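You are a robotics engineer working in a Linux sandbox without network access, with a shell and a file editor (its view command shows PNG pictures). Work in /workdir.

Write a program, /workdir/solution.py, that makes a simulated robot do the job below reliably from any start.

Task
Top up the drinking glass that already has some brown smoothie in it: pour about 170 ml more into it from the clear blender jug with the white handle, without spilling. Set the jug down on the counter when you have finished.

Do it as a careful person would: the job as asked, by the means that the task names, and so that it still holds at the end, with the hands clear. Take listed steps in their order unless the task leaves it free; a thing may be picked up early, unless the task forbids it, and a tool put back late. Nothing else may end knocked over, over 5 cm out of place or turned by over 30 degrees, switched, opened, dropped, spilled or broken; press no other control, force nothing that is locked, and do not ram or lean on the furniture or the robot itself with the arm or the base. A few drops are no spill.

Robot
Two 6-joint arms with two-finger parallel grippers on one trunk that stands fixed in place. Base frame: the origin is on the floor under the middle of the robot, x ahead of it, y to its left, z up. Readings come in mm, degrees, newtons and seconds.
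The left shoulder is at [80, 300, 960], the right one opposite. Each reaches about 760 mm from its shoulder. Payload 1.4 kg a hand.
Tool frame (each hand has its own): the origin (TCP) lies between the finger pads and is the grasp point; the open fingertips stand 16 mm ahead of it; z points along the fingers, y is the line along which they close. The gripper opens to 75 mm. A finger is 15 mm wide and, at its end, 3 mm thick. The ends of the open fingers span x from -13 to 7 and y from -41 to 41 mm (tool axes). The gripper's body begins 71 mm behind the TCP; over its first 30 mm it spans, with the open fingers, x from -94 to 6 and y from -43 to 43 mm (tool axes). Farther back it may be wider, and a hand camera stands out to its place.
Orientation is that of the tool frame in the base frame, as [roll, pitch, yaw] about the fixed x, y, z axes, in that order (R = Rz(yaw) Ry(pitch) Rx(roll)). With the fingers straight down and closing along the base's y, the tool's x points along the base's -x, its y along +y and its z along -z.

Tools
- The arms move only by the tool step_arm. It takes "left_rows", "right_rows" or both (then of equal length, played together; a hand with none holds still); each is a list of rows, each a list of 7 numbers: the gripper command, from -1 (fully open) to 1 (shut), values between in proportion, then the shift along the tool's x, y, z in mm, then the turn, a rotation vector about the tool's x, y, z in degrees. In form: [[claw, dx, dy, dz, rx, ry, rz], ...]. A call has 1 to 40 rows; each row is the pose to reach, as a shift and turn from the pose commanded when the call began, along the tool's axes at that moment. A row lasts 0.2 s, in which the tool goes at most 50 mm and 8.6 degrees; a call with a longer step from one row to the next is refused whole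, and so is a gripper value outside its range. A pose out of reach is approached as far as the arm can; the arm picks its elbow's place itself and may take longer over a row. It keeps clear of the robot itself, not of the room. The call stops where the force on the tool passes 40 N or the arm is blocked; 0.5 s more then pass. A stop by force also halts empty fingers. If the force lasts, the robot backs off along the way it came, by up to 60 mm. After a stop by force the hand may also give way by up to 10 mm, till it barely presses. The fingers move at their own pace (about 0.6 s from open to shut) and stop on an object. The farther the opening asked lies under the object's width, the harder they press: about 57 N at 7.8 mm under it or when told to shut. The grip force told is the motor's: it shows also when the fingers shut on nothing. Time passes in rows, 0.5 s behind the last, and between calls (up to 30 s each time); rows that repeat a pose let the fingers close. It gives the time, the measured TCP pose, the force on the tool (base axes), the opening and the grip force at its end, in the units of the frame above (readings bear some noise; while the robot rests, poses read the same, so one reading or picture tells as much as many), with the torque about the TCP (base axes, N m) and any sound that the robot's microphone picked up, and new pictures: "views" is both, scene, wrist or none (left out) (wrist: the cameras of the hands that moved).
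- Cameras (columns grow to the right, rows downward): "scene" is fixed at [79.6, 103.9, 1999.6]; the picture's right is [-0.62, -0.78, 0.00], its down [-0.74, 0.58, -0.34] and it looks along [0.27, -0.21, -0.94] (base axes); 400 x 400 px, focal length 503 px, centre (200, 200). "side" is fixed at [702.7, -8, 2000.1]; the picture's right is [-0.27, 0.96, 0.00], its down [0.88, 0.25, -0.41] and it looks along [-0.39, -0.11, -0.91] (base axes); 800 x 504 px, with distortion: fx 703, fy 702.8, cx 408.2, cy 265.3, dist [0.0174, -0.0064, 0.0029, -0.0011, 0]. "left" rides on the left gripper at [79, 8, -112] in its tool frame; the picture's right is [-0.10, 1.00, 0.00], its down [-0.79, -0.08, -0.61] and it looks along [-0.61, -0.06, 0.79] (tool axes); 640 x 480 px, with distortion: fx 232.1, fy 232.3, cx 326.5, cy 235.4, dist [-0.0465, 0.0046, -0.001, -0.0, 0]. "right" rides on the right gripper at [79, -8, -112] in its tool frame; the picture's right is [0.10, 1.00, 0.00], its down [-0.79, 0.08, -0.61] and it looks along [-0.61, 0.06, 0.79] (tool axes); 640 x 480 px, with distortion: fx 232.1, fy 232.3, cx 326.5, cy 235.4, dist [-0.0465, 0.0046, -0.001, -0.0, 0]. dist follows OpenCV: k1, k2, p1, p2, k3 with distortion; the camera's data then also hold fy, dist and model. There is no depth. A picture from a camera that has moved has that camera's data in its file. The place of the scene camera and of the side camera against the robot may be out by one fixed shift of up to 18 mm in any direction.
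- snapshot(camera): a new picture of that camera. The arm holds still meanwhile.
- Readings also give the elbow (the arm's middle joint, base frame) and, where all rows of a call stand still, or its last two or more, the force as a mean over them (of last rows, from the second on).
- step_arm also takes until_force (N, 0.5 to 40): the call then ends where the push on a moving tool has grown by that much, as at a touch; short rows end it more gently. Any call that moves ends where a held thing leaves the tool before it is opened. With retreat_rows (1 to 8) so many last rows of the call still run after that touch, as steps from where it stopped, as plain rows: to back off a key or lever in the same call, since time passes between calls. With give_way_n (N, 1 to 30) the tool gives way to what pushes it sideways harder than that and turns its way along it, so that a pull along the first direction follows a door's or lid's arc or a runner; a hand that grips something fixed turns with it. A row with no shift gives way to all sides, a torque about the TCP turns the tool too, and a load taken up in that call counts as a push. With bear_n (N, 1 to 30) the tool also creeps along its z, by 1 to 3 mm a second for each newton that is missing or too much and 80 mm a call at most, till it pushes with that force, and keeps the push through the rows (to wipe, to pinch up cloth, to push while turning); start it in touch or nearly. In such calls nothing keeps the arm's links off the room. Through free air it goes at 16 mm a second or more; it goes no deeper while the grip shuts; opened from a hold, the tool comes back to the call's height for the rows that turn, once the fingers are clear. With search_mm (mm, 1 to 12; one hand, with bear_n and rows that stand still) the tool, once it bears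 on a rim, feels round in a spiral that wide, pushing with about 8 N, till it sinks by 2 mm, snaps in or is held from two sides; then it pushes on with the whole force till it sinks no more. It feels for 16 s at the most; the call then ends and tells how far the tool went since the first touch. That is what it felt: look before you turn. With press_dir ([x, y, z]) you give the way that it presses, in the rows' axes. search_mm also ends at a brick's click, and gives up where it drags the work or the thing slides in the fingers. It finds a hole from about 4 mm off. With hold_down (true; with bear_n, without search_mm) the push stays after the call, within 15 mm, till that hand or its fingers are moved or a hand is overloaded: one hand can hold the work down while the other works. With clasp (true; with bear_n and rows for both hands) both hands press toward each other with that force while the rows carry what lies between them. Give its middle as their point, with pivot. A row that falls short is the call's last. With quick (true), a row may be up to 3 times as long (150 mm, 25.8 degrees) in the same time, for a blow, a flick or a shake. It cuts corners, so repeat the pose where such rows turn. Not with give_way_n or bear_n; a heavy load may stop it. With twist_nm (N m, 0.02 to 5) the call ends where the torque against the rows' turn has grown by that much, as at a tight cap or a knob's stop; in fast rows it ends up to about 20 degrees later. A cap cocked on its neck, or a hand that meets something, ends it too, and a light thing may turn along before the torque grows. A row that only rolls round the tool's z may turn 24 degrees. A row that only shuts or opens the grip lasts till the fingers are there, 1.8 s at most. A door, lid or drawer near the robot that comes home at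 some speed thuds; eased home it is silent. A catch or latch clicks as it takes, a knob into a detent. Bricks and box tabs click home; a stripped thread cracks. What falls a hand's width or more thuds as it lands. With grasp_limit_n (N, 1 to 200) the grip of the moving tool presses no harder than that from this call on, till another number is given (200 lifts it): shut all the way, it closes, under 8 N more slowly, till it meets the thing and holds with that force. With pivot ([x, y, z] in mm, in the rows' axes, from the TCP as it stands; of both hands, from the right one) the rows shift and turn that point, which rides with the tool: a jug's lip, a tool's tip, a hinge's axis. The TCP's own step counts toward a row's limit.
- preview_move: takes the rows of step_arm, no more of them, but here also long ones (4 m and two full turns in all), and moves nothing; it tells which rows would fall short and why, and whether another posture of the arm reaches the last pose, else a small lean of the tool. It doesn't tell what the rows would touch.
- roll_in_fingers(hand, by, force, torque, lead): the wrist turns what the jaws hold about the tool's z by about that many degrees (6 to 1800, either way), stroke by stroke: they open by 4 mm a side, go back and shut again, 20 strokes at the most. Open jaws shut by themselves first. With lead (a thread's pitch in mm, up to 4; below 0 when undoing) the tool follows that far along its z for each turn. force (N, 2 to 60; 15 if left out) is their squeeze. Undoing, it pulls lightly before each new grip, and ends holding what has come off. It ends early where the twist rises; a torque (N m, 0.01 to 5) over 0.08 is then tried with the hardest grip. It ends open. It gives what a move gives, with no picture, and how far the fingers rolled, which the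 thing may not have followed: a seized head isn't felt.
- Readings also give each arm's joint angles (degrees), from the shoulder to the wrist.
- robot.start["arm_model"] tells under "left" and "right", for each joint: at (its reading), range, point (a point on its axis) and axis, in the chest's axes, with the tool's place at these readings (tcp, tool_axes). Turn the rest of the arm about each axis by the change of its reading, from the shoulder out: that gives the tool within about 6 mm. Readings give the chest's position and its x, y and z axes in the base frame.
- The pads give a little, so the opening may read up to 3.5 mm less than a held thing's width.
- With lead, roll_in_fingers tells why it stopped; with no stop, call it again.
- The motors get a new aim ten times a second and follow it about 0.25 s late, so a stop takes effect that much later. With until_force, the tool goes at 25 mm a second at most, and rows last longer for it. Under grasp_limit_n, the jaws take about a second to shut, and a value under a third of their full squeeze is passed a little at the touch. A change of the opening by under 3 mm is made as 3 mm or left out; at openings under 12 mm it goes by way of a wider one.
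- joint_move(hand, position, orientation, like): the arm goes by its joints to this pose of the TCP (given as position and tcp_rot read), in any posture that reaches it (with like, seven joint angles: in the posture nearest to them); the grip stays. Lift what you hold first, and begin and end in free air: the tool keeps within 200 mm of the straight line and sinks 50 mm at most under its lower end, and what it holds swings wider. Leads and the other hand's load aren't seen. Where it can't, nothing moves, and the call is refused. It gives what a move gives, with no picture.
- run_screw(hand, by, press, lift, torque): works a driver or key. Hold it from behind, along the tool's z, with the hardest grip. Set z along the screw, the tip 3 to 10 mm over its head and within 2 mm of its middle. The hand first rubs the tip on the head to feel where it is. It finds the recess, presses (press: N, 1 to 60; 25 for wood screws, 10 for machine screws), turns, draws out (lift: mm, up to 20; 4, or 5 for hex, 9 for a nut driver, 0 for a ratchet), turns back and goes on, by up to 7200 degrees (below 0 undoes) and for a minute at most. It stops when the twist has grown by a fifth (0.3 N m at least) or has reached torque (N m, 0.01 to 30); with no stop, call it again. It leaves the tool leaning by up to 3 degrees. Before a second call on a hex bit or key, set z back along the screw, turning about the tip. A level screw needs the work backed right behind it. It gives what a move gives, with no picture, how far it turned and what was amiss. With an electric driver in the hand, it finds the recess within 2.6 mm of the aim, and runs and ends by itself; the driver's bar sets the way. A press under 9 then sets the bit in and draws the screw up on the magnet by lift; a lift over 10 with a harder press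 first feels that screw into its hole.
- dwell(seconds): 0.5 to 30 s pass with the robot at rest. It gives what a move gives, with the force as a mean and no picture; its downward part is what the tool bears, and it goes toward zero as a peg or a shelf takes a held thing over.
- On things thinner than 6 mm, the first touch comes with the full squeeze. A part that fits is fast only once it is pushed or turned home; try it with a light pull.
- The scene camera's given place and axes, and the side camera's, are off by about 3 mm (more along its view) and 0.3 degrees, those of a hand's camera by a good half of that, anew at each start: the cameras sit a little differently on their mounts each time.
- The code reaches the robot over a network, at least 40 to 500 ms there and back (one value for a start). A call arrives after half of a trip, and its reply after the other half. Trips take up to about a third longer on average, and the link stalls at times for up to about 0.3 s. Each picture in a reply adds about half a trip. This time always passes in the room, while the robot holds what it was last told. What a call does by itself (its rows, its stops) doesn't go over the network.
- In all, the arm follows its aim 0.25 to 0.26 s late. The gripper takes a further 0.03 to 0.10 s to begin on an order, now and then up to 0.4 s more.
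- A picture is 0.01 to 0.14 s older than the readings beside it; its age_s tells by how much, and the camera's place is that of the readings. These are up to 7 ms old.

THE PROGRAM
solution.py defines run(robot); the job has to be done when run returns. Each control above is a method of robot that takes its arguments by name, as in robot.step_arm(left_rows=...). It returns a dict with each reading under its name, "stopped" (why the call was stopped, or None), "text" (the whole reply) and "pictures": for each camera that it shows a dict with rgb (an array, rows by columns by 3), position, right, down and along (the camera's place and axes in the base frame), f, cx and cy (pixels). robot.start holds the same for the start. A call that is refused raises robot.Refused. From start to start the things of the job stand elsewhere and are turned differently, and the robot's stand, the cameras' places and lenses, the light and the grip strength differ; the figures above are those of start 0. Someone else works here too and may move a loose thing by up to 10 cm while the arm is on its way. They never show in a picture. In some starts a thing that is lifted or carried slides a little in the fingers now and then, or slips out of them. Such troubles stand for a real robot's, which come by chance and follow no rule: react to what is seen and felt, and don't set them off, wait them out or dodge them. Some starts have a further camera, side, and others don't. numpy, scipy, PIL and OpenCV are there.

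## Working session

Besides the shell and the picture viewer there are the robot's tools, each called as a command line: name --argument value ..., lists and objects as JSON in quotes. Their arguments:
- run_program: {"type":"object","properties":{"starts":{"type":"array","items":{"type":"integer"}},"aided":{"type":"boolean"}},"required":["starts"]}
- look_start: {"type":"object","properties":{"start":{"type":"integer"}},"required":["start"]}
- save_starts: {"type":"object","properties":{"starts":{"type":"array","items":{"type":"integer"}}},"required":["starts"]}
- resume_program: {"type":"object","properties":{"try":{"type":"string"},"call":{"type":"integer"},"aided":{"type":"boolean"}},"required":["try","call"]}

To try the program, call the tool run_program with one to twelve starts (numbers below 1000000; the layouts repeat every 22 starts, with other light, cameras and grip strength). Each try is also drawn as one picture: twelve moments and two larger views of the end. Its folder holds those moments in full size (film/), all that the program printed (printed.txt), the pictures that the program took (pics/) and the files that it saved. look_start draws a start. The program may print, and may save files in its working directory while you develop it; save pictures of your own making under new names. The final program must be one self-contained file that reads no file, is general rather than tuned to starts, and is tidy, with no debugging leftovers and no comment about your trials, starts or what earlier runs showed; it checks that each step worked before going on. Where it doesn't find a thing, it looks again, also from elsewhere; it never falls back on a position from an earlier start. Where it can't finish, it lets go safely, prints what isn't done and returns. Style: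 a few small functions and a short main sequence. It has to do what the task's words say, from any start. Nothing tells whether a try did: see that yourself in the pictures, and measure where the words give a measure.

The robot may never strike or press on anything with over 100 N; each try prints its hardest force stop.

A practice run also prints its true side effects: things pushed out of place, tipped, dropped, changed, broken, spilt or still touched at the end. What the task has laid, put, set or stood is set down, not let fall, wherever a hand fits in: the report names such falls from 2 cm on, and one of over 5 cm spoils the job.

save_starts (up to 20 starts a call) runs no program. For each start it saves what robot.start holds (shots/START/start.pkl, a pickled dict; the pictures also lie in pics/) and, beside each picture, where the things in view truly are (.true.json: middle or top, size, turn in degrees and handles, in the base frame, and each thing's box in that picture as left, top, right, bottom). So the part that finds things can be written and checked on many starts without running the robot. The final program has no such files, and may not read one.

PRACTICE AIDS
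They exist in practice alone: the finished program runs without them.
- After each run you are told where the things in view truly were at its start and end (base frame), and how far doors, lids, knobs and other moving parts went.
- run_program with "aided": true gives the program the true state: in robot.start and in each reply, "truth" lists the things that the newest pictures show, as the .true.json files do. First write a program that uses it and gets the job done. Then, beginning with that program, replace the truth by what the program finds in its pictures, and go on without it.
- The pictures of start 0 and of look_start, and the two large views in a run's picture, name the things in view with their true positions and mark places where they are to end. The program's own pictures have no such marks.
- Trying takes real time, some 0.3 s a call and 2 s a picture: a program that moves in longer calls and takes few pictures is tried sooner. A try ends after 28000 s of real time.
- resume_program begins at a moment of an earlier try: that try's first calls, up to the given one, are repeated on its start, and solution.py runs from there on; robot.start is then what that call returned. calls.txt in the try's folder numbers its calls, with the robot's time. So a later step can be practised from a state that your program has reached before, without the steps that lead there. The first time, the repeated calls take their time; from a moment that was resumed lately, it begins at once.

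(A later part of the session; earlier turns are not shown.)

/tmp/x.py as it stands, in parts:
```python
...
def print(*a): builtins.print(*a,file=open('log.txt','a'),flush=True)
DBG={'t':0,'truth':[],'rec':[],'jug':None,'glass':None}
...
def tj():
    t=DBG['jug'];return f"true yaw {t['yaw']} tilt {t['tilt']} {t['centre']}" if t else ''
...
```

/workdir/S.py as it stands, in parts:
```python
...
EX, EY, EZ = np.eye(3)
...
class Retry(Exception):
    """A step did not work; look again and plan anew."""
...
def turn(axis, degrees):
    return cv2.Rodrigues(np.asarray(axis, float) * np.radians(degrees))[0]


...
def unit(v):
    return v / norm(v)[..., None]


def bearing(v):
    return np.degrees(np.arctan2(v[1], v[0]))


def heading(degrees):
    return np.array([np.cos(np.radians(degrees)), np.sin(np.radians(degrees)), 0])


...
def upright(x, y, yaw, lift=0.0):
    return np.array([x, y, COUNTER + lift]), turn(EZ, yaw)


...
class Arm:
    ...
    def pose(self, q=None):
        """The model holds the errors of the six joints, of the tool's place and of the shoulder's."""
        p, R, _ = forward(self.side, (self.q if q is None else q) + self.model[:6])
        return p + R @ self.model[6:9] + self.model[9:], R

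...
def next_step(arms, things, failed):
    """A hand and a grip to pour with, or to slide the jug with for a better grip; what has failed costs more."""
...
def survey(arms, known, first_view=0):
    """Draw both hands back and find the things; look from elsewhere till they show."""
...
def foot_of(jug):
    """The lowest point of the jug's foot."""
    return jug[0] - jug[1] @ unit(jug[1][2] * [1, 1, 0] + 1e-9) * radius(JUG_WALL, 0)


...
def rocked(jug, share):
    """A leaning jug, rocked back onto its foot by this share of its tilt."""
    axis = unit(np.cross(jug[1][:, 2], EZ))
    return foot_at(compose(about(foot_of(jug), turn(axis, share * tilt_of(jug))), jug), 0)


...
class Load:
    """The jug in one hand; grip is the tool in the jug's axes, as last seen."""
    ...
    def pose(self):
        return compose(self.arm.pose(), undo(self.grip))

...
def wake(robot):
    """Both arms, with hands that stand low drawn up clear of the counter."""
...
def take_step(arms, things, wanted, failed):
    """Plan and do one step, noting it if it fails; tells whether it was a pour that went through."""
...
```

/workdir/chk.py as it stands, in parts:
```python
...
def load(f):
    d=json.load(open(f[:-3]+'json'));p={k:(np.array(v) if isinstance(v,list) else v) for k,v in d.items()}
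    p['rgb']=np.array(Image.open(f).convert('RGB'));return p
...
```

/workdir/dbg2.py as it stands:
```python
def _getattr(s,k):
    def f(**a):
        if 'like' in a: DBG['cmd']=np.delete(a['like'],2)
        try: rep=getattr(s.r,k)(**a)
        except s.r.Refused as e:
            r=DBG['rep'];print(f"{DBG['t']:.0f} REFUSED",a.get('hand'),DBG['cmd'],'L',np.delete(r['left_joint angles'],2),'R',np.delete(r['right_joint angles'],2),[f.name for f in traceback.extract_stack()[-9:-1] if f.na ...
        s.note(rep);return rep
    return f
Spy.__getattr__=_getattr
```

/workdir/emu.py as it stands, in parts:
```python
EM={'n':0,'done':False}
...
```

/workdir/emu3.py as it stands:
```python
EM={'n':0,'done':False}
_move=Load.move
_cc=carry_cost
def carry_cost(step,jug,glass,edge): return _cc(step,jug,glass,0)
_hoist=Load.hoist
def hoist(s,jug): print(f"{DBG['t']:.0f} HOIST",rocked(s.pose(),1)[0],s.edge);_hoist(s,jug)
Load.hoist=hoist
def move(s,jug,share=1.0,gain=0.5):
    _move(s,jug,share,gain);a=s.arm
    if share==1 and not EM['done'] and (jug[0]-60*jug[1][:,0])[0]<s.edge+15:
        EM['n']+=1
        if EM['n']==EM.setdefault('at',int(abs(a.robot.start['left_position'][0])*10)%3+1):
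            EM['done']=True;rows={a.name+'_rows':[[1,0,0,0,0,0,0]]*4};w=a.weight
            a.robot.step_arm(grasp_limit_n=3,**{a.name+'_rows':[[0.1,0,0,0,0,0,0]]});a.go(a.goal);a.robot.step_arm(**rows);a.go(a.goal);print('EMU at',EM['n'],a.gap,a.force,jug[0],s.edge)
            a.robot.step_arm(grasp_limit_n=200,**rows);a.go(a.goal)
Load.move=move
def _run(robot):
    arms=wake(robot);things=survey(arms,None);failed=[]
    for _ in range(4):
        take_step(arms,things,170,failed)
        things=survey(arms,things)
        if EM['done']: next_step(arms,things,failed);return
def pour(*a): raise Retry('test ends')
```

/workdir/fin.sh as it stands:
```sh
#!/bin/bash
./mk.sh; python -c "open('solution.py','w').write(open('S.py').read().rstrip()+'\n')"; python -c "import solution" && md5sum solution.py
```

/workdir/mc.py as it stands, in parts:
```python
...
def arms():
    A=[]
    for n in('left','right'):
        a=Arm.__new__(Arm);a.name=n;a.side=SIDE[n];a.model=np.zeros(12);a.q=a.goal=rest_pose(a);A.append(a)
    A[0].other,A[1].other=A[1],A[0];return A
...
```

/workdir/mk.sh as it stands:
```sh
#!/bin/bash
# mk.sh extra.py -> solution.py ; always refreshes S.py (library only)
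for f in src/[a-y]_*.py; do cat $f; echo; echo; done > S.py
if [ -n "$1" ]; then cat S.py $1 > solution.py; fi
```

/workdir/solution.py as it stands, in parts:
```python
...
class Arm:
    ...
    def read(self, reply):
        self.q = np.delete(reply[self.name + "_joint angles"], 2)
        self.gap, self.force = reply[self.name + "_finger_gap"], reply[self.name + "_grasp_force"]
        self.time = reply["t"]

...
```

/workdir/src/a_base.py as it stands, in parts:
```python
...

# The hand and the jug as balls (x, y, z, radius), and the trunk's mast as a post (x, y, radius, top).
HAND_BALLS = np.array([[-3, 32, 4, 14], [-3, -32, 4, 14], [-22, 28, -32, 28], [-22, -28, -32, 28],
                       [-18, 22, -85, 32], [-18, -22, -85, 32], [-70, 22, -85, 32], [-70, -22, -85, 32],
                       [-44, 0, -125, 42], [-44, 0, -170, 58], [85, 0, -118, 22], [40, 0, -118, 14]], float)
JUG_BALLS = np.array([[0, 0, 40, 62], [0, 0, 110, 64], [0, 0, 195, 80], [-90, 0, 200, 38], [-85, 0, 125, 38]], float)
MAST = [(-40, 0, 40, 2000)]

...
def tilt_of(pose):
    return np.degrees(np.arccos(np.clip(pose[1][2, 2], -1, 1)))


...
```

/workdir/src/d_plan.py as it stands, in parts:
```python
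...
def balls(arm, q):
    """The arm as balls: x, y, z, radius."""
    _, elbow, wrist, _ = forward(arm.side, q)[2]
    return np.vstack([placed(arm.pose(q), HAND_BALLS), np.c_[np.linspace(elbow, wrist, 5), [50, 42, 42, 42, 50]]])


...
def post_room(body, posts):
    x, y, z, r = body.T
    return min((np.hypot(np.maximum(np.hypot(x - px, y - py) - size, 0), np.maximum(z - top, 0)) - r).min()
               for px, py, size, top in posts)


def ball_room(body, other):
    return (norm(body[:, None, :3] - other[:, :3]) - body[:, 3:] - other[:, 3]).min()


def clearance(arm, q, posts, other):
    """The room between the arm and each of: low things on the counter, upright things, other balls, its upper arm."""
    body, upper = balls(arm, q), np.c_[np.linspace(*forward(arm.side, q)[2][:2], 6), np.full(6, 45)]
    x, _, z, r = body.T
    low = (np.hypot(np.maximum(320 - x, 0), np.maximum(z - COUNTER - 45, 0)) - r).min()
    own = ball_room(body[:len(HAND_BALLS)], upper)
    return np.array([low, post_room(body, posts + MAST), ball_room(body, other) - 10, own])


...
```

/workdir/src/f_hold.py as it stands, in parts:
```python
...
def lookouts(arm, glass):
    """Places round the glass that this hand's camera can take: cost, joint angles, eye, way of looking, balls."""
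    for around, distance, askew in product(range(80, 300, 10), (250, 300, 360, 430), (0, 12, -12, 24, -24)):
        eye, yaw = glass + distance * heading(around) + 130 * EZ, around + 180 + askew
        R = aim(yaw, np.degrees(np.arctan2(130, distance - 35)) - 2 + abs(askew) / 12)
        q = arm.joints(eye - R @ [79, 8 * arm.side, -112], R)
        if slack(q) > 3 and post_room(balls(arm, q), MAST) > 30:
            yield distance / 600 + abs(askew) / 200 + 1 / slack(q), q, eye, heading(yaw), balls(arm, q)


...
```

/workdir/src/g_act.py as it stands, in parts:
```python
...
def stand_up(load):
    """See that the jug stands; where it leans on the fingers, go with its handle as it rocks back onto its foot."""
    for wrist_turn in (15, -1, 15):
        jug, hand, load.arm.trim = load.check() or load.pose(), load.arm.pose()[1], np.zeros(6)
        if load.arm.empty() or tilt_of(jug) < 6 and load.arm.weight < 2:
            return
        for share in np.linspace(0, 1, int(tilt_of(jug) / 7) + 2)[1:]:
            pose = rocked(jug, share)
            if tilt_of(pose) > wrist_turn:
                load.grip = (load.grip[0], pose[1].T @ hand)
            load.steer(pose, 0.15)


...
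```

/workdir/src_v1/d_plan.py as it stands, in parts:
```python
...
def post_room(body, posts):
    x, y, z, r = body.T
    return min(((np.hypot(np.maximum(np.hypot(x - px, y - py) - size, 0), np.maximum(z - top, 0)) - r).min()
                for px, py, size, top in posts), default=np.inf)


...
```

View /workdir/v/m.png

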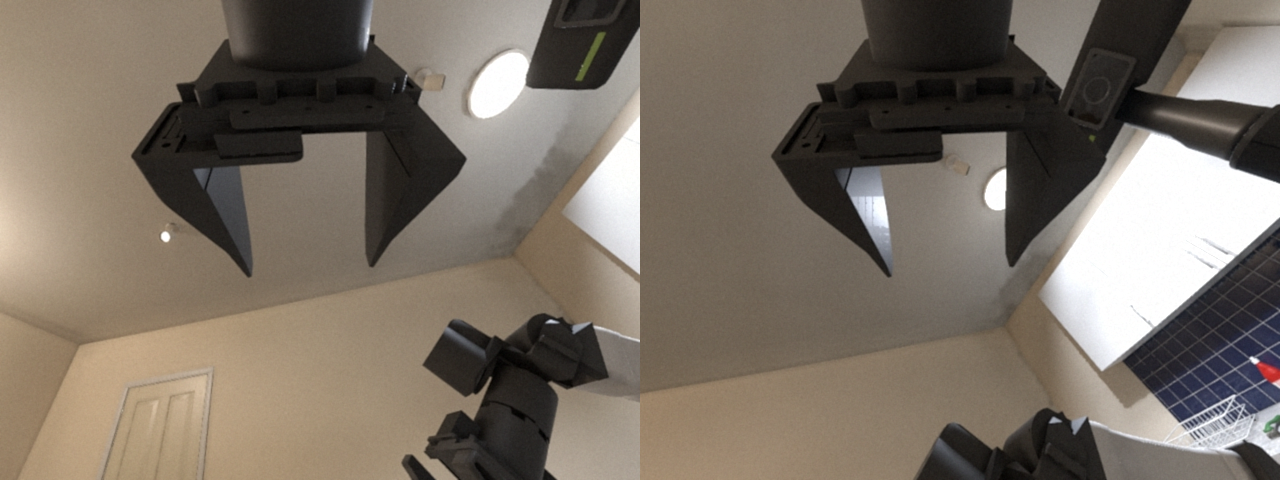

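```bash
cd /workdir && python - <<'E'
def sub(p,a,b):
    s=open(p).read();assert s.count(a)==1,(p,a);open(p,'w').write(s.replace(a,b))
sub('src/a_base.py','''# The hand and the jug as balls (x, y, z, radius), and the trunk's mast as a post (x, y, radius, top).
''','''# The hand, the jug, and the trunk's mast with its head as balls (x, y, z, radius), for keeping them clear.
''')
sub('src/a_base.py','MAST = [(-40, 0, 40, 2000)]','MAST_BALLS = np.array([[-40, 0, z, 42] for z in range(960, 1460, 50)] + [[20, 0, 1500, 75]], float)')
sub('src/d_plan.py','''other balls, its upper arm."""''','''other balls, the robot."""''')
sub('src/d_plan.py','''    own = ball_room(body[:len(HAND_BALLS)], upper)
    return np.array([low, post_room(body, posts + MAST), ball_room''','''    own = min(ball_room(body[:len(HAND_BALLS)], upper), ball_room(body, MAST_BALLS))
    return np.array([low, post_room(body, posts), ball_room''')
sub('src/d_plan.py','''    return min((np.hypot(np.maximum(np.hypot(x - px, y - py) - size, 0), np.maximum(z - top, 0)) - r).min()
               for px, py, size, top in posts)''','''    return min(((np.hypot(np.maximum(np.hypot(x - px, y - py) - size, 0), np.maximum(z - top, 0)) - r).min()
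                for px, py, size, top in posts), default=np.inf)''')
sub('src/f_hold.py','post_room(balls(arm, q), MAST) > 30','ball_room(balls(arm, q), MAST_BALLS) > 30')
sub('src/g_act.py','''    """See that the jug stands; where it leans on the fingers, go with its handle as it rocks back onto its foot."""
''','''    """See that the jug stands; where it leans on the fingers, go with its handle as it rocks back onto its foot.

    It may swivel in the fingers or sit fast, so the wrist by turns follows its last degrees and keeps still.
    """
''')
sub('src/g_act.py','''    for wrist_turn in (15, -1, 15):''','''    for wrist_turn in (15, 0, 15):''')
sub('src/g_act.py','''if tilt_of(pose) > wrist_turn:''','''if tilt_of(pose) >= wrist_turn:''')
E
./fin.sh; awk 'length>120' solution.py; python - <<'E'
from mc import *
A=arms()
for q in ([85.8,-11.8,51.7,33.7,90.8,12.4],[84.7,-7.7,53.7,28.2,99.3,12.],[83.6,-2.5,55.6,22.,107.8,11.2],[80.8,7.6,60.3,12.4,124.6,11.2],[81.9,-7.9,64.6,24.7,112.7,13.8]):
    print(clearance(A[0],np.array(q),[],balls(A[1],A[1].q)))
E
timeout 500 python mc6.py
```

```text
3cf7835c84e2b24fcdb0ffd64b746103  solution.py
[301.  inf 240. -66.]
[303.  inf 200. -36.]
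[302.  inf 154. -22.]
[295.  inf  83.  18.]
[303.  inf 155.   0.]
inspect [  0 188   7]
approach [  0  59 136]
lookout [  0 123   5]
back [  0 123   5]
rest [  0 137  70   2]
idle [ 0 14]
[(('base', 6), 0, True), (('base', 6), 1, True), (('base', 10), 0, True), (('base', 10), 1, True), (('base', 18), 1, False), (('base', 21), 1, False), (('yaw', 0), 0, True), (('yaw', 4), 0, False), (('yaw', 6), 0, True), (('yaw', 22), 0, True), (('yaw', 24), 0, True), (('yaw', 40), 0, False), (('yaw', 43), 0, False), (('moved', 11), 0, False)]
```

```bash
cd /workdir && cat > emu4.py <<'E'
_gp=grip_pose
def grip_pose(side,pitch,skew): return _gp(side,20 if skew==0 and pitch<15 else pitch,skew)
def _run(robot):
    arms=wake(robot);things=survey(arms,None);failed=[]
    for _ in range(3):
        take_step(arms,things,170,failed)
        things=survey(arms,things)
        if failed: return
def fill_glass(*a): raise Retry('test ends')
_su=stand_up
def stand_up(load): print('STAND',tj());_su(load);print('STOOD',tj())
E
cat dbg.py dbg2.py emu4.py > /tmp/x.py && ./mk.sh /tmp/x.py && python -c "import solution"
```

```text
(no output)
```

run_program --starts '[17304,8819,16203,146834]' --aided true

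```text
start 17304: the program ran to its end; ended at 129 s after 149 calls; force stops 0; side effects: none; picture: runs/070_start17304/film.png
truly, at the start (base frame, mm): blender jug middle [615.0, -85.0, 1063.0], turned 15.0 degrees; patterned glass middle [547.0, 169.0, 997.0], turned 123.0 degrees; top left drawer middle [624.0, 445.0, 813.0], slid to 0.0 (shut 0.0, open 475.0); pulse button middle [653.0, 540.0, 986.0], slid to -0.0 (shut 0.0, open 4.0)
truly, at the end (base frame, mm): blender jug middle [551.0, -82.0, 1063.0], turned 37.0 degrees; patterned glass middle [547.0, 169.0, 997.0], turned 123.0 degrees
truly, parts that move: top left drawer slides from 0 (shut) to 475 (open) mm: 0 at the start, 0 to 0 on the way, 0 at the end; pulse button slides from 0 (shut) to 4 (open) mm: -0 at the start, -0 to -0 on the way, -0 at the end

start 8819: the program ran to its end; ended at 64 s after 70 calls; force stops 0; side effects: none; picture: runs/070_start8819/film.png
truly, at the start (base frame, mm): blender jug middle [550.0, -117.0, 1063.0], turned 7.0 degrees; patterned glass middle [524.0, 96.0, 997.0], turned -57.0 degrees; pulse button middle [603.0, 490.0, 986.0], slid to -0.0 (shut 0.0, open 4.0); top left drawer middle [574.0, 395.0, 813.0], slid to 0.0 (shut 0.0, open 475.0); blender speed dial middle [597.0, 550.0, 993.0], turned to 0.0 degrees (shut 0.0, open 135.0); spinach leaf middle [643.0, -463.0, 960.0], turned -101.0 degrees; spinach leaf middle [656.0, -586.0, 958.0], turned -124.0 degrees; blender base middle [697.0, 525.0, 1005.0], turned -90.0 degrees
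truly, at the end (base frame, mm): blender jug middle [504.0, -70.0, 1063.0], turned 4.0 degrees; patterned glass middle [524.0, 96.0, 997.0], turned -57.0 degrees; pulse button middle [603.0, 490.0, 986.0], slid to -0.0 (shut 0.0, open 4.0)
truly, parts that move: pulse button slides from 0 (shut) to 4 (open) mm: -0 at the start, -0 to -0 on the way, -0 at the end; top left drawer slides from 0 (shut) to 475 (open) mm: 0 at the start, 0 to 0 on the way, 0 at the end; blender speed dial turns from 0 (shut) to 135 (open) degrees: 0 at the start, 0 to 0 on the way, 0 at the end

start 16203: the program ran to its end; ended at 120 s after 159 calls; force stops 0; side effects: none; picture: runs/070_start16203/film.png
truly, at the start (base frame, mm): blender jug middle [435.0, -259.0, 1063.0], turned -4.0 degrees; patterned glass middle [638.0, 80.0, 997.0], turned -23.0 degrees; pulse button middle [603.0, 490.0, 986.0], slid to -0.0 (shut 0.0, open 4.0); top left drawer middle [574.0, 395.0, 813.0], slid to 0.0 (shut 0.0, open 475.0); blender speed dial middle [597.0, 550.0, 993.0], turned to 0.0 degrees (shut 0.0, open 135.0); spinach leaf middle [643.0, -463.0, 960.0], turned -101.0 degrees; blender base middle [697.0, 525.0, 1005.0], turned -90.0 degrees
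truly, at the end (base frame, mm): blender jug middle [425.0, -220.0, 1063.0], turned 0.0 degrees; patterned glass middle [638.0, 80.0, 997.0], turned -23.0 degrees; pulse button middle [603.0, 490.0, 986.0], slid to -0.0 (shut 0.0, open 4.0)
truly, parts that move: pulse button slides from 0 (shut) to 4 (open) mm: -0 at the start, -0 to -0 on the way, -0 at the end; top left drawer slides from 0 (shut) to 475 (open) mm: 0 at the start, 0 to 0 on the way, 0 at the end; blender speed dial turns from 0 (shut) to 135 (open) degrees: 0 at the start, 0 to 0 on the way, 0 at the end

start 146834: the program ran to its end; ended at 200 s after 182 calls; force stops 0; side effects: none; picture: runs/070_start146834/film.png
truly, at the start (base frame, mm): blender jug middle [499.0, -85.0, 1063.0], turned -112.0 degrees; patterned glass middle [467.0, 123.0, 997.0], turned -110.0 degrees; top left drawer middle [574.0, 495.0, 813.0], slid to 0.0 (shut 0.0, open 475.0); pulse button middle [603.0, 590.0, 986.0], slid to -0.0 (shut 0.0, open 4.0); spinach leaf middle [643.0, -363.0, 960.0], turned -101.0 degrees; spinach leaf middle [656.0, -486.0, 958.0], turned -124.0 degrees; dish cloth middle [465.0, -828.0, 941.0], its own corners [[350.0, -784.0, 941.0], [351.0, -785.0, 943.0], [569.0, -769.0, 943.0], [569.0, -767.0, 941.0]], 52% lying open
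truly, at the end (base frame, mm): blender jug middle [404.0, -116.0, 1063.0], turned -16.0 degrees; patterned glass middle [467.0, 123.0, 997.0], turned -110.0 degrees
truly, parts that move: top left drawer slides from 0 (shut) to 475 (open) mm: 0 at the start, 0 to 0 on the way, 0 at the end; pulse button slides from 0 (shut) to 4 (open) mm: -0 at the start, -0 to -0 on the way, -0 at the end
```

```bash
cd /workdir && for d in runs/070*; do echo == $d; grep -A12 "STAND" $d/log.txt | cut -c1-150 | sed 's/  */ /g'; grep "PLAN" $d/log.txt; done
```

```text
== runs/070_start146834
STAND true yaw -17.0 tilt 1 [402.0, -117.0, 1063.0]
189 check [0.24] gap 16.8 [ 0.9 11.2 9.6] [ 3.2 1.4 -5.5] err [-6. -0.5 -2.2] [-1.5 1. 0.8] 1
STOOD true yaw -17.0 tilt 1 [402.0, -117.0, 1063.0]
Looking again: test ends
198 find 3 [0.37, 0.37, 0.25] 0.4 [ 425.6 -120.2 -16. ] 104.8 [468.6 125.5] 41.4 true yaw -16.0 tilt 0 [404.0, -116.0, 1063.0] [467. 123. 940.]
END 197.7 glass +1 jug --3
MEM 197
PLAN R- p10 s-10 turn -16 (5.25) [-60.   0.]
PLAN L+ p20 s0 POUR 80 (3.01) 
== runs/070_start16203
STAND true yaw 0.0 tilt 1 [426.0, -221.0, 1064.0]
112 check [0.32] gap 16.6 [ 1.3 13.2 3.1] [0.4 1.2 2.8] err [-8.5 -3.9 -0.4] [-1. 2.2 -0.5] 1
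STOOD true yaw 0.0 tilt 1 [426.0, -221.0, 1064.0]
Looking again: test ends
118 find 3 [0.41, 0.3, 0.27] 0.5 [ 454.7 -227.2 -0.2] 94.9 [644.6 72.7] 41.1 true yaw 0.0 tilt 0 [425.0, -220.0, 1063.0] [638. 80. 940.]
END 118.5 glass +-0 jug --2
MEM 182
PLAN L+ p10 s25 turn 8 (4.25) [ 0. 50.]
PLAN L+ p20 s0 POUR 40 (3.11) 
== runs/070_start17304
STAND true yaw 37.0 tilt 0 [551.0, -82.0, 1063.0]
120 check [0.3] gap 16.2 [1.8 4.7 3.9] [11.9 -1.4 0.1] err [-3. -0.9 2. ] [ 0.2 0.2 -0. ] 0
STOOD true yaw 37.0 tilt 0 [551.0, -82.0, 1063.0]
Looking again: test ends
128 find 3 [0.4, 0.32, 0.28] 0.42 [564. -68.4 36.7] 101.4 [543.1 168.2] 41.2 true yaw 37.0 tilt 0 [551.0, -82.0, 1063.0] [547. 169. 940.]
END 127.8 glass +-1 jug -8
MEM 183
PLAN L+ p10 s25 turn 27 (4.98) [-60.   0.]
PLAN L+ p20 s0 POUR 50 (3.76) 
== runs/070_start8819
STAND true yaw 3.0 tilt 8 [547.0, -114.0, 1080.0]
46 check [0.19] gap 15.6 [-1.1 -1.4 15.8] [ 21.3 2.6 -19.6] err [-0. 5.5 -4.9] [ 1.4 0.6 -0.2] 8
50 check [0.21] gap 15.4 [-0. -3.9 5. ] [ 21. 5.5 -20.3] err [-10.4 4.1 -3.8] [ 1.8 3.8 -1.9] 2
53 check [0.22] gap 15.4 [ 1.2 -5.2 3.3] [ 21. 4.8 -20.1] err [-11.8 1.2 -1.1] [ 1.5 3.2 -2.2] 4
STOOD true yaw 4.0 tilt 1 [505.0, -71.0, 1063.0]
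Looking again: the jug has slid in the fingers
62 find 3 [0.32, 0.24, 0.22] 0.43 [528.7 -64.9 4.9] 92.2 [526.2 99.3] 40.9 true yaw 4.0 tilt 0 [504.0, -70.0, 1063.0] [524. 96. 940.]
END 62.4 glass +-1 jug -2
MEM 178
PLAN L+ p20 s0 POUR 40 (3.79) 
```

```bash
cd /workdir && awk '$1>28' runs/070_start8819/moves.txt | sed 's/  */ /g' | cut -c1-200; grep check runs/070_start8819/log.txt | sed 's/  */ /g'
```

```text
28.2 l goal [ 36 32 57 26 47 -11] q-goal [ 0. 0.1 -0.5 0.6 -0.2 -0.3] err [-0.7 0.1 1.6] w 0.0 gap 47.0 0.0 
29.1 l goal [ 37 35 53 26 48 -10] q-goal [-0.1 -0.4 0.5 -0.3 -0.1 0.3] err [-0.3 1.5 1.7] w 0.0 gap 47.0 0.1 
29.9 l goal [ 37 35 53 26 48 -10] q-goal [-0.1 -0.3 0.3 -0. 0.1 0.1] err [0.3 1.8 1.2] w 0.0 gap 47.0 0.0 
32.6 l goal [37 35 53 27 48 -9] q-goal [-0.1 -0.1 0.1 -0.6 -0.1 0.4] err [0.9 0. 2.1] w 2.7 gap 18.0 59.9 inhand [-0.1 4.8 5.4] [ 4.6 -3.4 -6.8] foot 1 tilt 3
33.5 l goal [37 35 52 27 48 -9] q-goal [-0.1 0.2 -0.3 -0.4 0. 0.5] err [ 1.7 -0.4 1.4] w 5.4 gap 18.0 60.4 inhand [-0.7 4.6 6. ] [ 4.7 -3.1 -7. ] foot 1 tilt 3
34.3 l goal [37 35 51 28 48 -9] q-goal [-0.1 -0.1 0.2 -1.2 0. -0.1] err [ 2.5 -0.6 3. ] w 7.9 gap 17.8 59.8 inhand [0.3 5.2 8.6] [ 7.1 -2.2 -9. ] foot 0 tilt 5
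35.3 l goal [37 38 44 33 48 -9] q-goal [-0.1 0.2 -0.9 0.1 0.3 -0.4] err [2.4 0.6 3.9] w 8.9 gap 16.6 59.6 inhand [0.3 4.8 8.1] [ 11.1 0.3 -15.2] foot 9 tilt 9
41.3 l goal [39 23 74 1 59 3] q-goal [ 0. 0.5 -0.5 -0.1 0.5 0. ] err [ 3. -1. -1.] w 8.9 gap 15.4 59.9 inhand [ 2.7 1.7 12.2] [ 19. 2. -19.2] foot 11 tilt 7
48.3 l goal [ 37 19 87 -13 58 5] q-goal [ 0.2 0.6 -0.5 2. 0. 0.1] err [-1.4 -1.8 -8.6] w 1.3 gap 15.4 59.8 inhand [3.2 1.2 6.3] [ 18.9 1.6 -19.2] foot 1 tilt 4
49.2 l goal [ 36 15 92 -19 56 9] q-goal [-0. 1.8 0.9 1.8 -0.5 -0.1] err [ 1.6 -2.2 -29.8] w 1.3 gap 15.4 59.7 inhand [3.5 1.7 7.9] [ 18.6 1.7 -18.9] foot 1 tilt 2
51.9 l goal [ 37 13 94 -14 57 9] q-goal [-0.1 0.9 0.4 1.3 0.4 -0.7] err [ 3.1 0.3 -16.4] w 1.3 gap 15.4 60.0 inhand [ 1.8 -0.2 6.5] [ 18.7 1.7 -18.4] foot 0 tilt 4
54.7 l goal [ 37 10 102 -21 57 7] q-goal [-0.1 0.5 0.3 -0.4 -0.1 -0.2] err [ 1.3 -0.3 -5.5] w 1.3 gap 15.4 59.7 inhand [ 1.6 -1.3 5.8] [ 17.4 1.9 -18.2] foot -0 tilt 1
55.6 l goal [ 37 7 105 -23 58 6] q-goal [-0.1 1.4 0.7 1.5 0.5 0.4] err [ 3.2 -0.7 -23.4] w 1.3 gap 15.4 59.6 inhand [ 1.6 -1. 7.5] [ 19.4 1.9 -18.8] foot -1 tilt 1
58.4 l goal [ 34 0 113 -25 55 6] q-goal [ 0. -0.1 -0. -0.2 -0.1 0.1] err [-0.6 -0. 1.7] w 0.0 gap 46.3 0.0 
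59.3 l goal [ 30 -7 120 -25 50 7] q-goal [ 0.1 -0. -0.2 0.4 0. -0.2] err [-0.5 -0.5 0.6] w 0.0 gap 46.3 0.0 
60.3 l goal [ 19 -19 114 5 60 2] q-goal [-0.1 -0.2 -0.2 -0.4 -0.3 -0.1] err [0.1 0.3 3.8] w 0.0 gap 46.3 0.1 
61.4 l goal [ 8 -31 109 36 70 -3] q-goal [ 0. -0.6 -0.2 -0.1 0.1 0. ] err [-1.8 0.4 4.6] w 0.0 gap 46.3 0.1 
62.4 l goal [ -3 -43 103 66 80 -8] q-goal [-0.3 -0.3 -0.3 -0. -0.3 -0.3] err [-1. 0.4 2.9] w 0.0 gap 46.3 0.1 
36 check [27, 0.18, 0.19, 0.19] gap 16.3 [ 0.1 1.2 12.3] [ 11.9 0.8 -13.8] err [-2.5 4.3 -3.6] [-0.1 0.5 1.6] 10
42 check [0.18, 0.15, 0.16] gap 15.4 [-0.1 -1.3 15.4] [ 20.2 2.8 -18.4] err [-3.3 3.2 -4.6] [0.1 1.1 0.9] 8
45 check [0.19] gap 15.4 [-1.2 -2. 15.8] [ 21.1 2.5 -19.7] err [ 0.4 5.2 -4.8] [ 1.2 0.5 -0.3] 8
46 check [0.19] gap 15.6 [-1.1 -1.4 15.8] [ 21.3 2.6 -19.6] err [-0. 5.5 -4.9] [ 1.4 0.6 -0.2] 8
50 check [0.21] gap 15.4 [-0. -3.9 5. ] [ 21. 5.5 -20.3] err [-10.4 4.1 -3.8] [ 1.8 3.8 -1.9] 2
53 check [0.22] gap 15.4 [ 1.2 -5.2 3.3] [ 21. 4.8 -20.1] err [-11.8 1.2 -1.1] [ 1.5 3.2 -2.2] 4
```

```bash
cd /workdir && python - <<'E'
def sub(p,a,b):
    s=open(p).read();assert s.count(a)==1,(p,a);open(p,'w').write(s.replace(a,b))
sub('src/g_act.py','unit(jug[1][2] * [1, 1, 0] + 1e-9) * radius','heading(bearing(jug[1][2])) * radius')
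E
./fin.sh; python - <<'E'
from S import *
j=(np.array([500,0,950.]),turn(EZ,30)@turn(EY,20)@turn(EX,5))
print(foot_of(j),rocked(j,1),foot_of(upright(1,2,3)))
E
cat emu.py; echo ------; cat emu2.py
```

```text
95fda1749a0ca084fb38074a03bd8377  solution.py
[544.52947245  12.47595148 932.62655135] (array([ 4.96961186e+02, -8.51393346e-01,  9.40000000e+02]), array([[ 8.73620900e-01, -4.86607155e-01,  2.41838182e-16],
       [ 4.86607155e-01,  8.73620900e-01,  6.08274005e-17],
       [-2.68576157e-16,  6.48562370e-17,  1.00000000e+00]])) [-4.83322990e+01 -5.85396238e-01  9.40000000e+02]
EM={'n':0,'done':False}
_move=Load.move
class Stop(Exception): pass
def move(s,jug,share=1.0,gain=0.5):
    _move(s,jug,share,gain);a=s.arm
    if share==1 and not EM['done']:
        EM['n']+=1
        if EM['n']==EM.setdefault('at',int(abs(a.robot.start['left_position'][0])*10)%5+3):
            EM['done']=True;rows={a.name+'_rows':[[1,0,0,0,0,0,0]]*4};w=a.weight
            a.robot.step_arm(grasp_limit_n=3,**{a.name+'_rows':[[0.1,0,0,0,0,0,0]]});a.go(a.goal);a.robot.step_arm(**rows);a.go(a.goal);print('EMU at',EM['n'],a.gap,a.force)
            a.robot.step_arm(grasp_limit_n=200,**rows);a.go(a.goal)
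Load.move=move
def _run(robot):
    arms=wake(robot);things=survey(arms,None)
    for _ in range(4):
        try: p=take_step(arms,things,170)
        except Retry as e: print('Looking again:',e)
        things=survey(arms,things)
        if EM['done']: next_step(arms,things);return
def fill_glass(*a): raise Retry('test ends')
------
EM={'n':0}
_survey,_inspect,_rg=survey,inspect,require_glass
def survey(arms,known,*a):
    t=_survey(arms,known,*a);EM['n']+=1
    if EM['n']==1:
        r=np.random.default_rng(int(abs(t.jug[0])*1000));m=EM['m']=int(abs(arms[0].robot.start['left_position'][0])*10+abs(arms[0].robot.start['right_position'][1])*10)%4
        while 1:
            d=r.uniform(45,100)*heading(r.uniform(0,360));u=Things(t.jug+d*(m==0),t.level,t.glass+d*(m>0),t.depth,t.edge)
            if u.glass[0]>t.edge+50 and u.jug[0]>t.edge+60 and norm(u.glass[:2]-u.jug[:2])>190:
                with suppress(Retry): next_step(arms,u);break
        print('EMU',['jug late','glass late','glass late','glass latest'][m],d);return u
    return t
def inspect(step,things):
    if EM['n']==1: return travel(step.arm,inspect_pose(step,things),all_posts(things))
    if EM['n']>1: raise GiveUp('test ends')
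def require_glass(*a):
    if EM['m']!=3 or EM['n']>1: _rg(*a)
```

```bash
cd /workdir && python - <<'E'
s=open('emu.py').read()
s=s[:s.index('def _run')]+'''def _run(robot):
    arms=wake(robot);things=survey(arms,None);failed=[]
    for _ in range(4):
        take_step(arms,things,170,failed)
        things=survey(arms,things)
        if EM['done']: next_step(arms,things,failed);return
def pour(*a): raise Retry('test ends')
_su=stand_up
def stand_up(load): print('STAND',tj(),load.edge);_su(load);print('STOOD',tj())
_hoist=Load.hoist
def hoist(s,jug): print(f"{DBG['t']:.0f} HOIST",rocked(s.pose(),1)[0],s.edge);_hoist(s,jug)
Load.hoist=hoist
'''
s=s.replace('%5+3','%8+3')
open('emu.py','w').write(s)
E
cat dbg.py dbg2.py emu.py > /tmp/x.py && ./mk.sh /tmp/x.py && python -c "import solution"; ls runs | grep 063
```

```text
063_start187890
063_start22010
063_start380878
063_start390475
063_start514432
063_start87374
```

run_program --starts '[8819,17304,16203,683748,214105,826379,7,384112]' --aided true

```text
start 8819: the program ran to its end; ended at 146 s after 144 calls; force stops 0; side effects: none; picture: runs/071_start8819/film.png
truly, at the start (base frame, mm): blender jug middle [550.0, -117.0, 1063.0], turned 7.0 degrees; patterned glass middle [524.0, 96.0, 997.0], turned -57.0 degrees; pulse button middle [603.0, 490.0, 986.0], slid to -0.0 (shut 0.0, open 4.0); top left drawer middle [574.0, 395.0, 813.0], slid to 0.0 (shut 0.0, open 475.0); blender speed dial middle [597.0, 550.0, 993.0], turned to 0.0 degrees (shut 0.0, open 135.0); spinach leaf middle [643.0, -463.0, 960.0], turned -101.0 degrees; spinach leaf middle [656.0, -586.0, 958.0], turned -124.0 degrees; blender base middle [697.0, 525.0, 1005.0], turned -90.0 degrees
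truly, at the end (base frame, mm): blender jug middle [481.0, -78.0, 1063.0], turned 68.0 degrees; patterned glass middle [524.0, 96.0, 997.0], turned -57.0 degrees; pulse button middle [603.0, 490.0, 986.0], slid to -0.0 (shut 0.0, open 4.0)
truly, parts that move: pulse button slides from 0 (shut) to 4 (open) mm: -0 at the start, -0 to -0 on the way, -0 at the end; top left drawer slides from 0 (shut) to 475 (open) mm: 0 at the start, 0 to 0 on the way, 0 at the end; blender speed dial turns from 0 (shut) to 135 (open) degrees: 0 at the start, 0 to 0 on the way, 0 at the end

start 17304: the program ran to its end; ended at 87 s after 97 calls; force stops 0; side effects: none; picture: runs/071_start17304/film.png
truly, at the start (base frame, mm): blender jug middle [615.0, -85.0, 1063.0], turned 15.0 degrees; patterned glass middle [547.0, 169.0, 997.0], turned 123.0 degrees; top left drawer middle [624.0, 445.0, 813.0], slid to 0.0 (shut 0.0, open 475.0); pulse button middle [653.0, 540.0, 986.0], slid to -0.0 (shut 0.0, open 4.0)
truly, at the end (base frame, mm): blender jug middle [446.0, 14.0, 1063.0], turned 28.0 degrees; patterned glass middle [547.0, 169.0, 997.0], turned 123.0 degrees
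truly, parts that move: top left drawer slides from 0 (shut) to 475 (open) mm: 0 at the start, 0 to 0 on the way, 0 at the end; pulse button slides from 0 (shut) to 4 (open) mm: -0 at the start, -0 to -0 on the way, -0 at the end

start 16203: the program ran to its end; ended at 72 s after 91 calls; force stops 0; side effects: none; picture: runs/071_start16203/film.png
truly, at the start (base frame, mm): blender jug middle [435.0, -259.0, 1063.0], turned -4.0 degrees; patterned glass middle [638.0, 80.0, 997.0], turned -23.0 degrees; pulse button middle [603.0, 490.0, 986.0], slid to -0.0 (shut 0.0, open 4.0); top left drawer middle [574.0, 395.0, 813.0], slid to 0.0 (shut 0.0, open 475.0); blender speed dial middle [597.0, 550.0, 993.0], turned to 0.0 degrees (shut 0.0, open 135.0); spinach leaf middle [643.0, -463.0, 960.0], turned -101.0 degrees; blender base middle [697.0, 525.0, 1005.0], turned -90.0 degrees
truly, at the end (base frame, mm): blender jug middle [387.0, -84.0, 1063.0], turned 26.0 degrees; patterned glass middle [638.0, 80.0, 997.0], turned -23.0 degrees; pulse button middle [603.0, 490.0, 986.0], slid to -0.0 (shut 0.0, open 4.0)
truly, parts that move: pulse button slides from 0 (shut) to 4 (open) mm: -0 at the start, -0 to -0 on the way, -0 at the end; top left drawer slides from 0 (shut) to 475 (open) mm: 0 at the start, 0 to 0 on the way, 0 at the end; blender speed dial turns from 0 (shut) to 135 (open) degrees: 0 at the start, 0 to 0 on the way, 0 at the end

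start 683748: the program ran to its end; ended at 139 s after 140 calls; force stops 0; side effects: none; picture: runs/071_start683748/film.png
truly, at the start (base frame, mm): blender jug middle [489.0, -174.0, 1063.0], turned 2.0 degrees; patterned glass middle [557.0, 82.0, 997.0], turned -6.0 degrees; top left drawer middle [624.0, 445.0, 813.0], slid to 0.0 (shut 0.0, open 475.0); pulse button middle [653.0, 540.0, 986.0], slid to -0.0 (shut 0.0, open 4.0)
truly, at the end (base frame, mm): blender jug middle [509.0, -133.0, 1063.0], turned 76.0 degrees; patterned glass middle [557.0, 82.0, 997.0], turned -6.0 degrees
truly, parts that move: top left drawer slides from 0 (shut) to 475 (open) mm: 0 at the start, 0 to 0 on the way, 0 at the end; pulse button slides from 0 (shut) to 4 (open) mm: -0 at the start, -0 to -0 on the way, -0 at the end

start 214105: the program ran to its end; ended at 200 s after 155 calls; force stops 0; side effects: none; picture: runs/071_start214105/film.png
truly, at the start (base frame, mm): blender jug middle [455.0, -89.0, 1063.0], turned -155.0 degrees; patterned glass middle [515.0, 88.0, 997.0], turned -16.0 degrees; pulse button middle [603.0, 490.0, 986.0], slid to -0.0 (shut 0.0, open 4.0); top left drawer middle [574.0, 395.0, 813.0], slid to 0.0 (shut 0.0, open 475.0); blender speed dial middle [597.0, 550.0, 993.0], turned to 0.0 degrees (shut 0.0, open 135.0); spinach leaf middle [643.0, -463.0, 960.0], turned -101.0 degrees; spinach leaf middle [656.0, -586.0, 958.0], turned -124.0 degrees; blender base middle [697.0, 525.0, 1005.0], turned -90.0 degrees
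truly, at the end (base frame, mm): blender jug middle [402.0, 32.0, 1063.0], turned -131.0 degrees; patterned glass middle [515.0, 88.0, 997.0], turned -16.0 degrees; pulse button middle [603.0, 490.0, 986.0], slid to -0.0 (shut 0.0, open 4.0)
truly, parts that move: pulse button slides from 0 (shut) to 4 (open) mm: -0 at the start, -0 to -0 on the way, -0 at the end; top left drawer slides from 0 (shut) to 475 (open) mm: 0 at the start, 0 to 0 on the way, 0 at the end; blender speed dial turns from 0 (shut) to 135 (open) degrees: 0 at the start, 0 to 0 on the way, 0 at the end

start 826379: the program ran to its end; ended at 151 s after 183 calls; force stops 0; side effects: none; picture: runs/071_start826379/film.png
truly, at the start (base frame, mm): blender jug middle [559.0, -155.0, 1063.0], turned 85.0 degrees; patterned glass middle [513.0, 59.0, 997.0], turned 89.0 degrees; top left drawer middle [624.0, 445.0, 813.0], slid to 0.0 (shut 0.0, open 475.0); pulse button middle [653.0, 540.0, 986.0], slid to -0.0 (shut 0.0, open 4.0)
truly, at the end (base frame, mm): blender jug middle [558.0, -158.0, 1063.0], turned 90.0 degrees; patterned glass middle [513.0, 59.0, 997.0], turned 89.0 degrees
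truly, parts that move: top left drawer slides from 0 (shut) to 475 (open) mm: 0 at the start, 0 to 0 on the way, 0 at the end; pulse button slides from 0 (shut) to 4 (open) mm: -0 at the start, -0 to -0 on the way, -0 at the end

start 7: the program ran to its end; ended at 110 s after 133 calls; force stops 0; side effects: none; picture: runs/071_start7/film.png
truly, at the start (base frame, mm): blender jug middle [583.0, -163.0, 1063.0], turned 55.0 degrees; patterned glass middle [698.0, 181.0, 997.0], turned 56.0 degrees; top left drawer middle [624.0, 445.0, 813.0], slid to 0.0 (shut 0.0, open 475.0); pulse button middle [653.0, 540.0, 986.0], slid to -0.0 (shut 0.0, open 4.0)
truly, at the end (base frame, mm): blender jug middle [584.0, -158.0, 1063.0], turned 55.0 degrees; patterned glass middle [698.0, 181.0, 997.0], turned 56.0 degrees
truly, parts that move: top left drawer slides from 0 (shut) to 475 (open) mm: 0 at the start, 0 to 0 on the way, 0 at the end; pulse button slides from 0 (shut) to 4 (open) mm: -0 at the start, -0 to -0 on the way, -0 at the end

start 384112: the program ran to its end; ended at 244 s after 297 calls; force stops 0; side effects: none; picture: runs/071_start384112/film.png
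truly, at the start (base frame, mm): blender jug middle [594.0, -164.0, 1063.0], turned -105.0 degrees; patterned glass middle [587.0, 124.0, 997.0], turned -7.0 degrees; top left drawer middle [624.0, 445.0, 813.0], slid to 0.0 (shut 0.0, open 475.0); pulse button middle [653.0, 540.0, 986.0], slid to -0.0 (shut 0.0, open 4.0)
truly, at the end (base frame, mm): blender jug middle [593.0, -159.0, 1063.0], turned -105.0 degrees; patterned glass middle [587.0, 124.0, 997.0], turned -7.0 degrees
truly, parts that move: top left drawer slides from 0 (shut) to 475 (open) mm: 0 at the start, 0 to 0 on the way, 0 at the end; pulse button slides from 0 (shut) to 4 (open) mm: -0 at the start, -0 to -0 on the way, -0 at the end; drive coupling turns from 0 (shut) to 360 (open) degrees: 0 at the start, 0 to 0 on the way, 0 at the end; blender speed dial turns from 0 (shut) to 135 (open) degrees: 0 at the start, 0 to 0 on the way, 0 at the end
```

```bash
cd /workdir && for d in runs/071*; do echo == $d; grep -E "PLAN|EMU|HOIST|SOUND|Error|Retry|GiveUp" $d/log.txt | cut -c1-100 | tr '\n' '|'; echo;  grep -A6 "STAND" $d/log.txt | cut -c1-150 | sed 's/  */ /g' | sed 's/check.*gap/gap/; s/err.*\] /t/'| grep -v "find\|END\|MEM\|PLAN" | tr '\n' '|'; echo; done
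```

```text
== runs/071_start16203
PLAN L+ p3 s0 POUR 20 (2.63) |EMU at 8 0.3 0.0|PLAN L+ p-4 s0 POUR 10 (2.70) |
STAND true yaw 26.0 tilt 0 [387.0, -84.0, 1063.0] 336.0|65 sight None [0.07, 0.07, 0.11] true yaw 26.0 tilt 0 [387.0, -84.0, 1063.0]|STOOD true yaw 26.0 tilt 0 [387.0, -84.0, 1063.0]|Looking again: the jug is not to be seen in the fingers|
== runs/071_start17304
PLAN L+ p3 s0 POUR 50 (3.79) |EMU at 8 34.6 2.5|PLAN L+ p-4 s0 turn 94 (4.00) [0. 0.]|
STAND true yaw 29.0 tilt 12 [460.0, -8.0, 1071.0] 379.5|74 gap 18.2 [ 2.6 8.2 19.9] [ 16.7 1.7 -18.3] t12|78 gap 17.8 [ 3.6 5.9 18.7] [ 15.7 0.2 -18.8] t1|STOOD true yaw 29.0 tilt 1 [444.0, 14.0, 1063.0]|Looking again: the jug has slid in the fingers|
== runs/071_start214105
PLAN L- p25 s-10 turn -127 (5.77) [0. 0.]|PLAN L- p10 s0 POUR -60 (4.47) |PLAN L- p10 s0 POUR -60 (4.95) |EMU at 9 0.0 0.0|PLAN L- p3 s0 turn -144 (5.26) [   0. -139.]|
STAND true yaw -138.0 tilt 1 [447.0, -68.0, 1063.0] 324.0|109 gap 16.8 [ 2.5 -8.1 12.9] [-10.3 0.7 4.4] t1|STOOD true yaw -138.0 tilt 1 [447.0, -68.0, 1063.0]|Looking again: the handle does not sit firmly in the fingers|134 inspect [0.34, 0.34, 0.22, 0.2, 0.2, 0.22]|--|STAND true yaw -131.0 tilt 0 [402.0, 32.0, 1063.0] 325.5|190 sight None [5, 0.09, 0.1, 0.11] true yaw -131.0 tilt 0 [402.0, 32.0, 1063.0]|STOOD true yaw -131.0 tilt 0 [402.0, 32.0, 1063.0]|Looking again: the jug is not to be seen in the fingers|
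== runs/071_start384112
PLAN L- p-4 s0 POUR -40 (5.07) |EMU at 10 34.9 4.6|PLAN L- p3 s0 turn -130 (5.07) [-60.  50.]|
STAND true yaw -105.0 tilt 2 [592.0, -163.0, 1075.0] 376.5|228 gap 17.3 [ 0.8 -9.3 36.1] [-22.3 -1.2 -10.6] t2|232 gap 16.6 [ 2.7 -8.2 29.1] [-22.5 -3.2 -10.7] t1|STOOD true yaw -105.0 tilt 1 [595.0, -161.0, 1064.0]|Looking again: test ends|
== runs/071_start683748
PLAN L+ p-4 s0 turn 62 (3.46) [0. 0.]|PLAN R+ p3 s0 POUR 80 (2.04) |PLAN R+ p-4 s0 POUR 70 (2.16) |
STAND true yaw 76.0 tilt 0 [509.0, -133.0, 1063.0] 384.0|128 sight None [26, 0.09, 0.09, 0.11] true yaw 76.0 tilt 0 [509.0, -133.0, 1063.0]|STOOD true yaw 76.0 tilt 0 [509.0, -133.0, 1063.0]|Looking again: the right arm did not get there: stopped (right hand): the held thing left the tool; the commanded pose is now the measured one|
== runs/071_start7
PLAN L+ p-4 s0 POUR 30 (2.99) |EMU at 3 31.9 6.5|PLAN L+ p-4 s0 POUR 40 (3.28) |
STAND true yaw 55.0 tilt 2 [583.0, -162.0, 1066.0] 384.0|95 gap 18.6 [ 1.9 3.1 20.9] [25.2 0.6 5.6] t2|98 gap 17.2 [ 3.1 3. 20.1] [25. -3.3 3.8] t1|STOOD true yaw 55.0 tilt 1 [583.0, -161.0, 1063.0]|Looking again: the jug has slid in the fingers|
== runs/071_start826379
PLAN R+ p3 s0 POUR 80 (2.05) |EMU at 10 34.6 2.4|PLAN R+ p-4 s0 POUR 90 (2.20) |
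STAND true yaw 90.0 tilt 1 [560.0, -157.0, 1064.0] 378.0|142 gap 16.4 [ 4.2 11. 28.9] [ 7.7 -1.5 -5.7] t1|STOOD true yaw 90.0 tilt 1 [560.0, -157.0, 1064.0]|Looking again: test ends|
== runs/071_start8819
PLAN L+ p3 s0 turn 62 (3.38) [0. 0.]|PLAN R+ p3 s0 POUR 80 (2.36) |EMU at 5 34.6 2.4|PLAN R+ p-4 s0 POUR 70 (2.37) |
STAND true yaw 71.0 tilt 11 [507.0, -74.0, 1073.0] 331.5|132 gap 17.5 [ 0.8 13. 30.7] [ 14.8 3.6 -24.2] t11|136 gap 16.8 [ 0.4 13.9 23.9] [ 13.7 2. -25.2] t1|STOOD true yaw 68.0 tilt 1 [478.0, -79.0, 1063.0]|Looking again: the jug has slid in the fingers|
```

```bash
cd /workdir && cat >> emu3.py <<'E'
_su=stand_up
def stand_up(load): print('STAND',tj(),load.edge);_su(load);print('STOOD',tj())
E
cat dbg.py dbg2.py emu3.py > /tmp/x.py && ./mk.sh /tmp/x.py && python -c "import solution"
```

```text
(no output)
```

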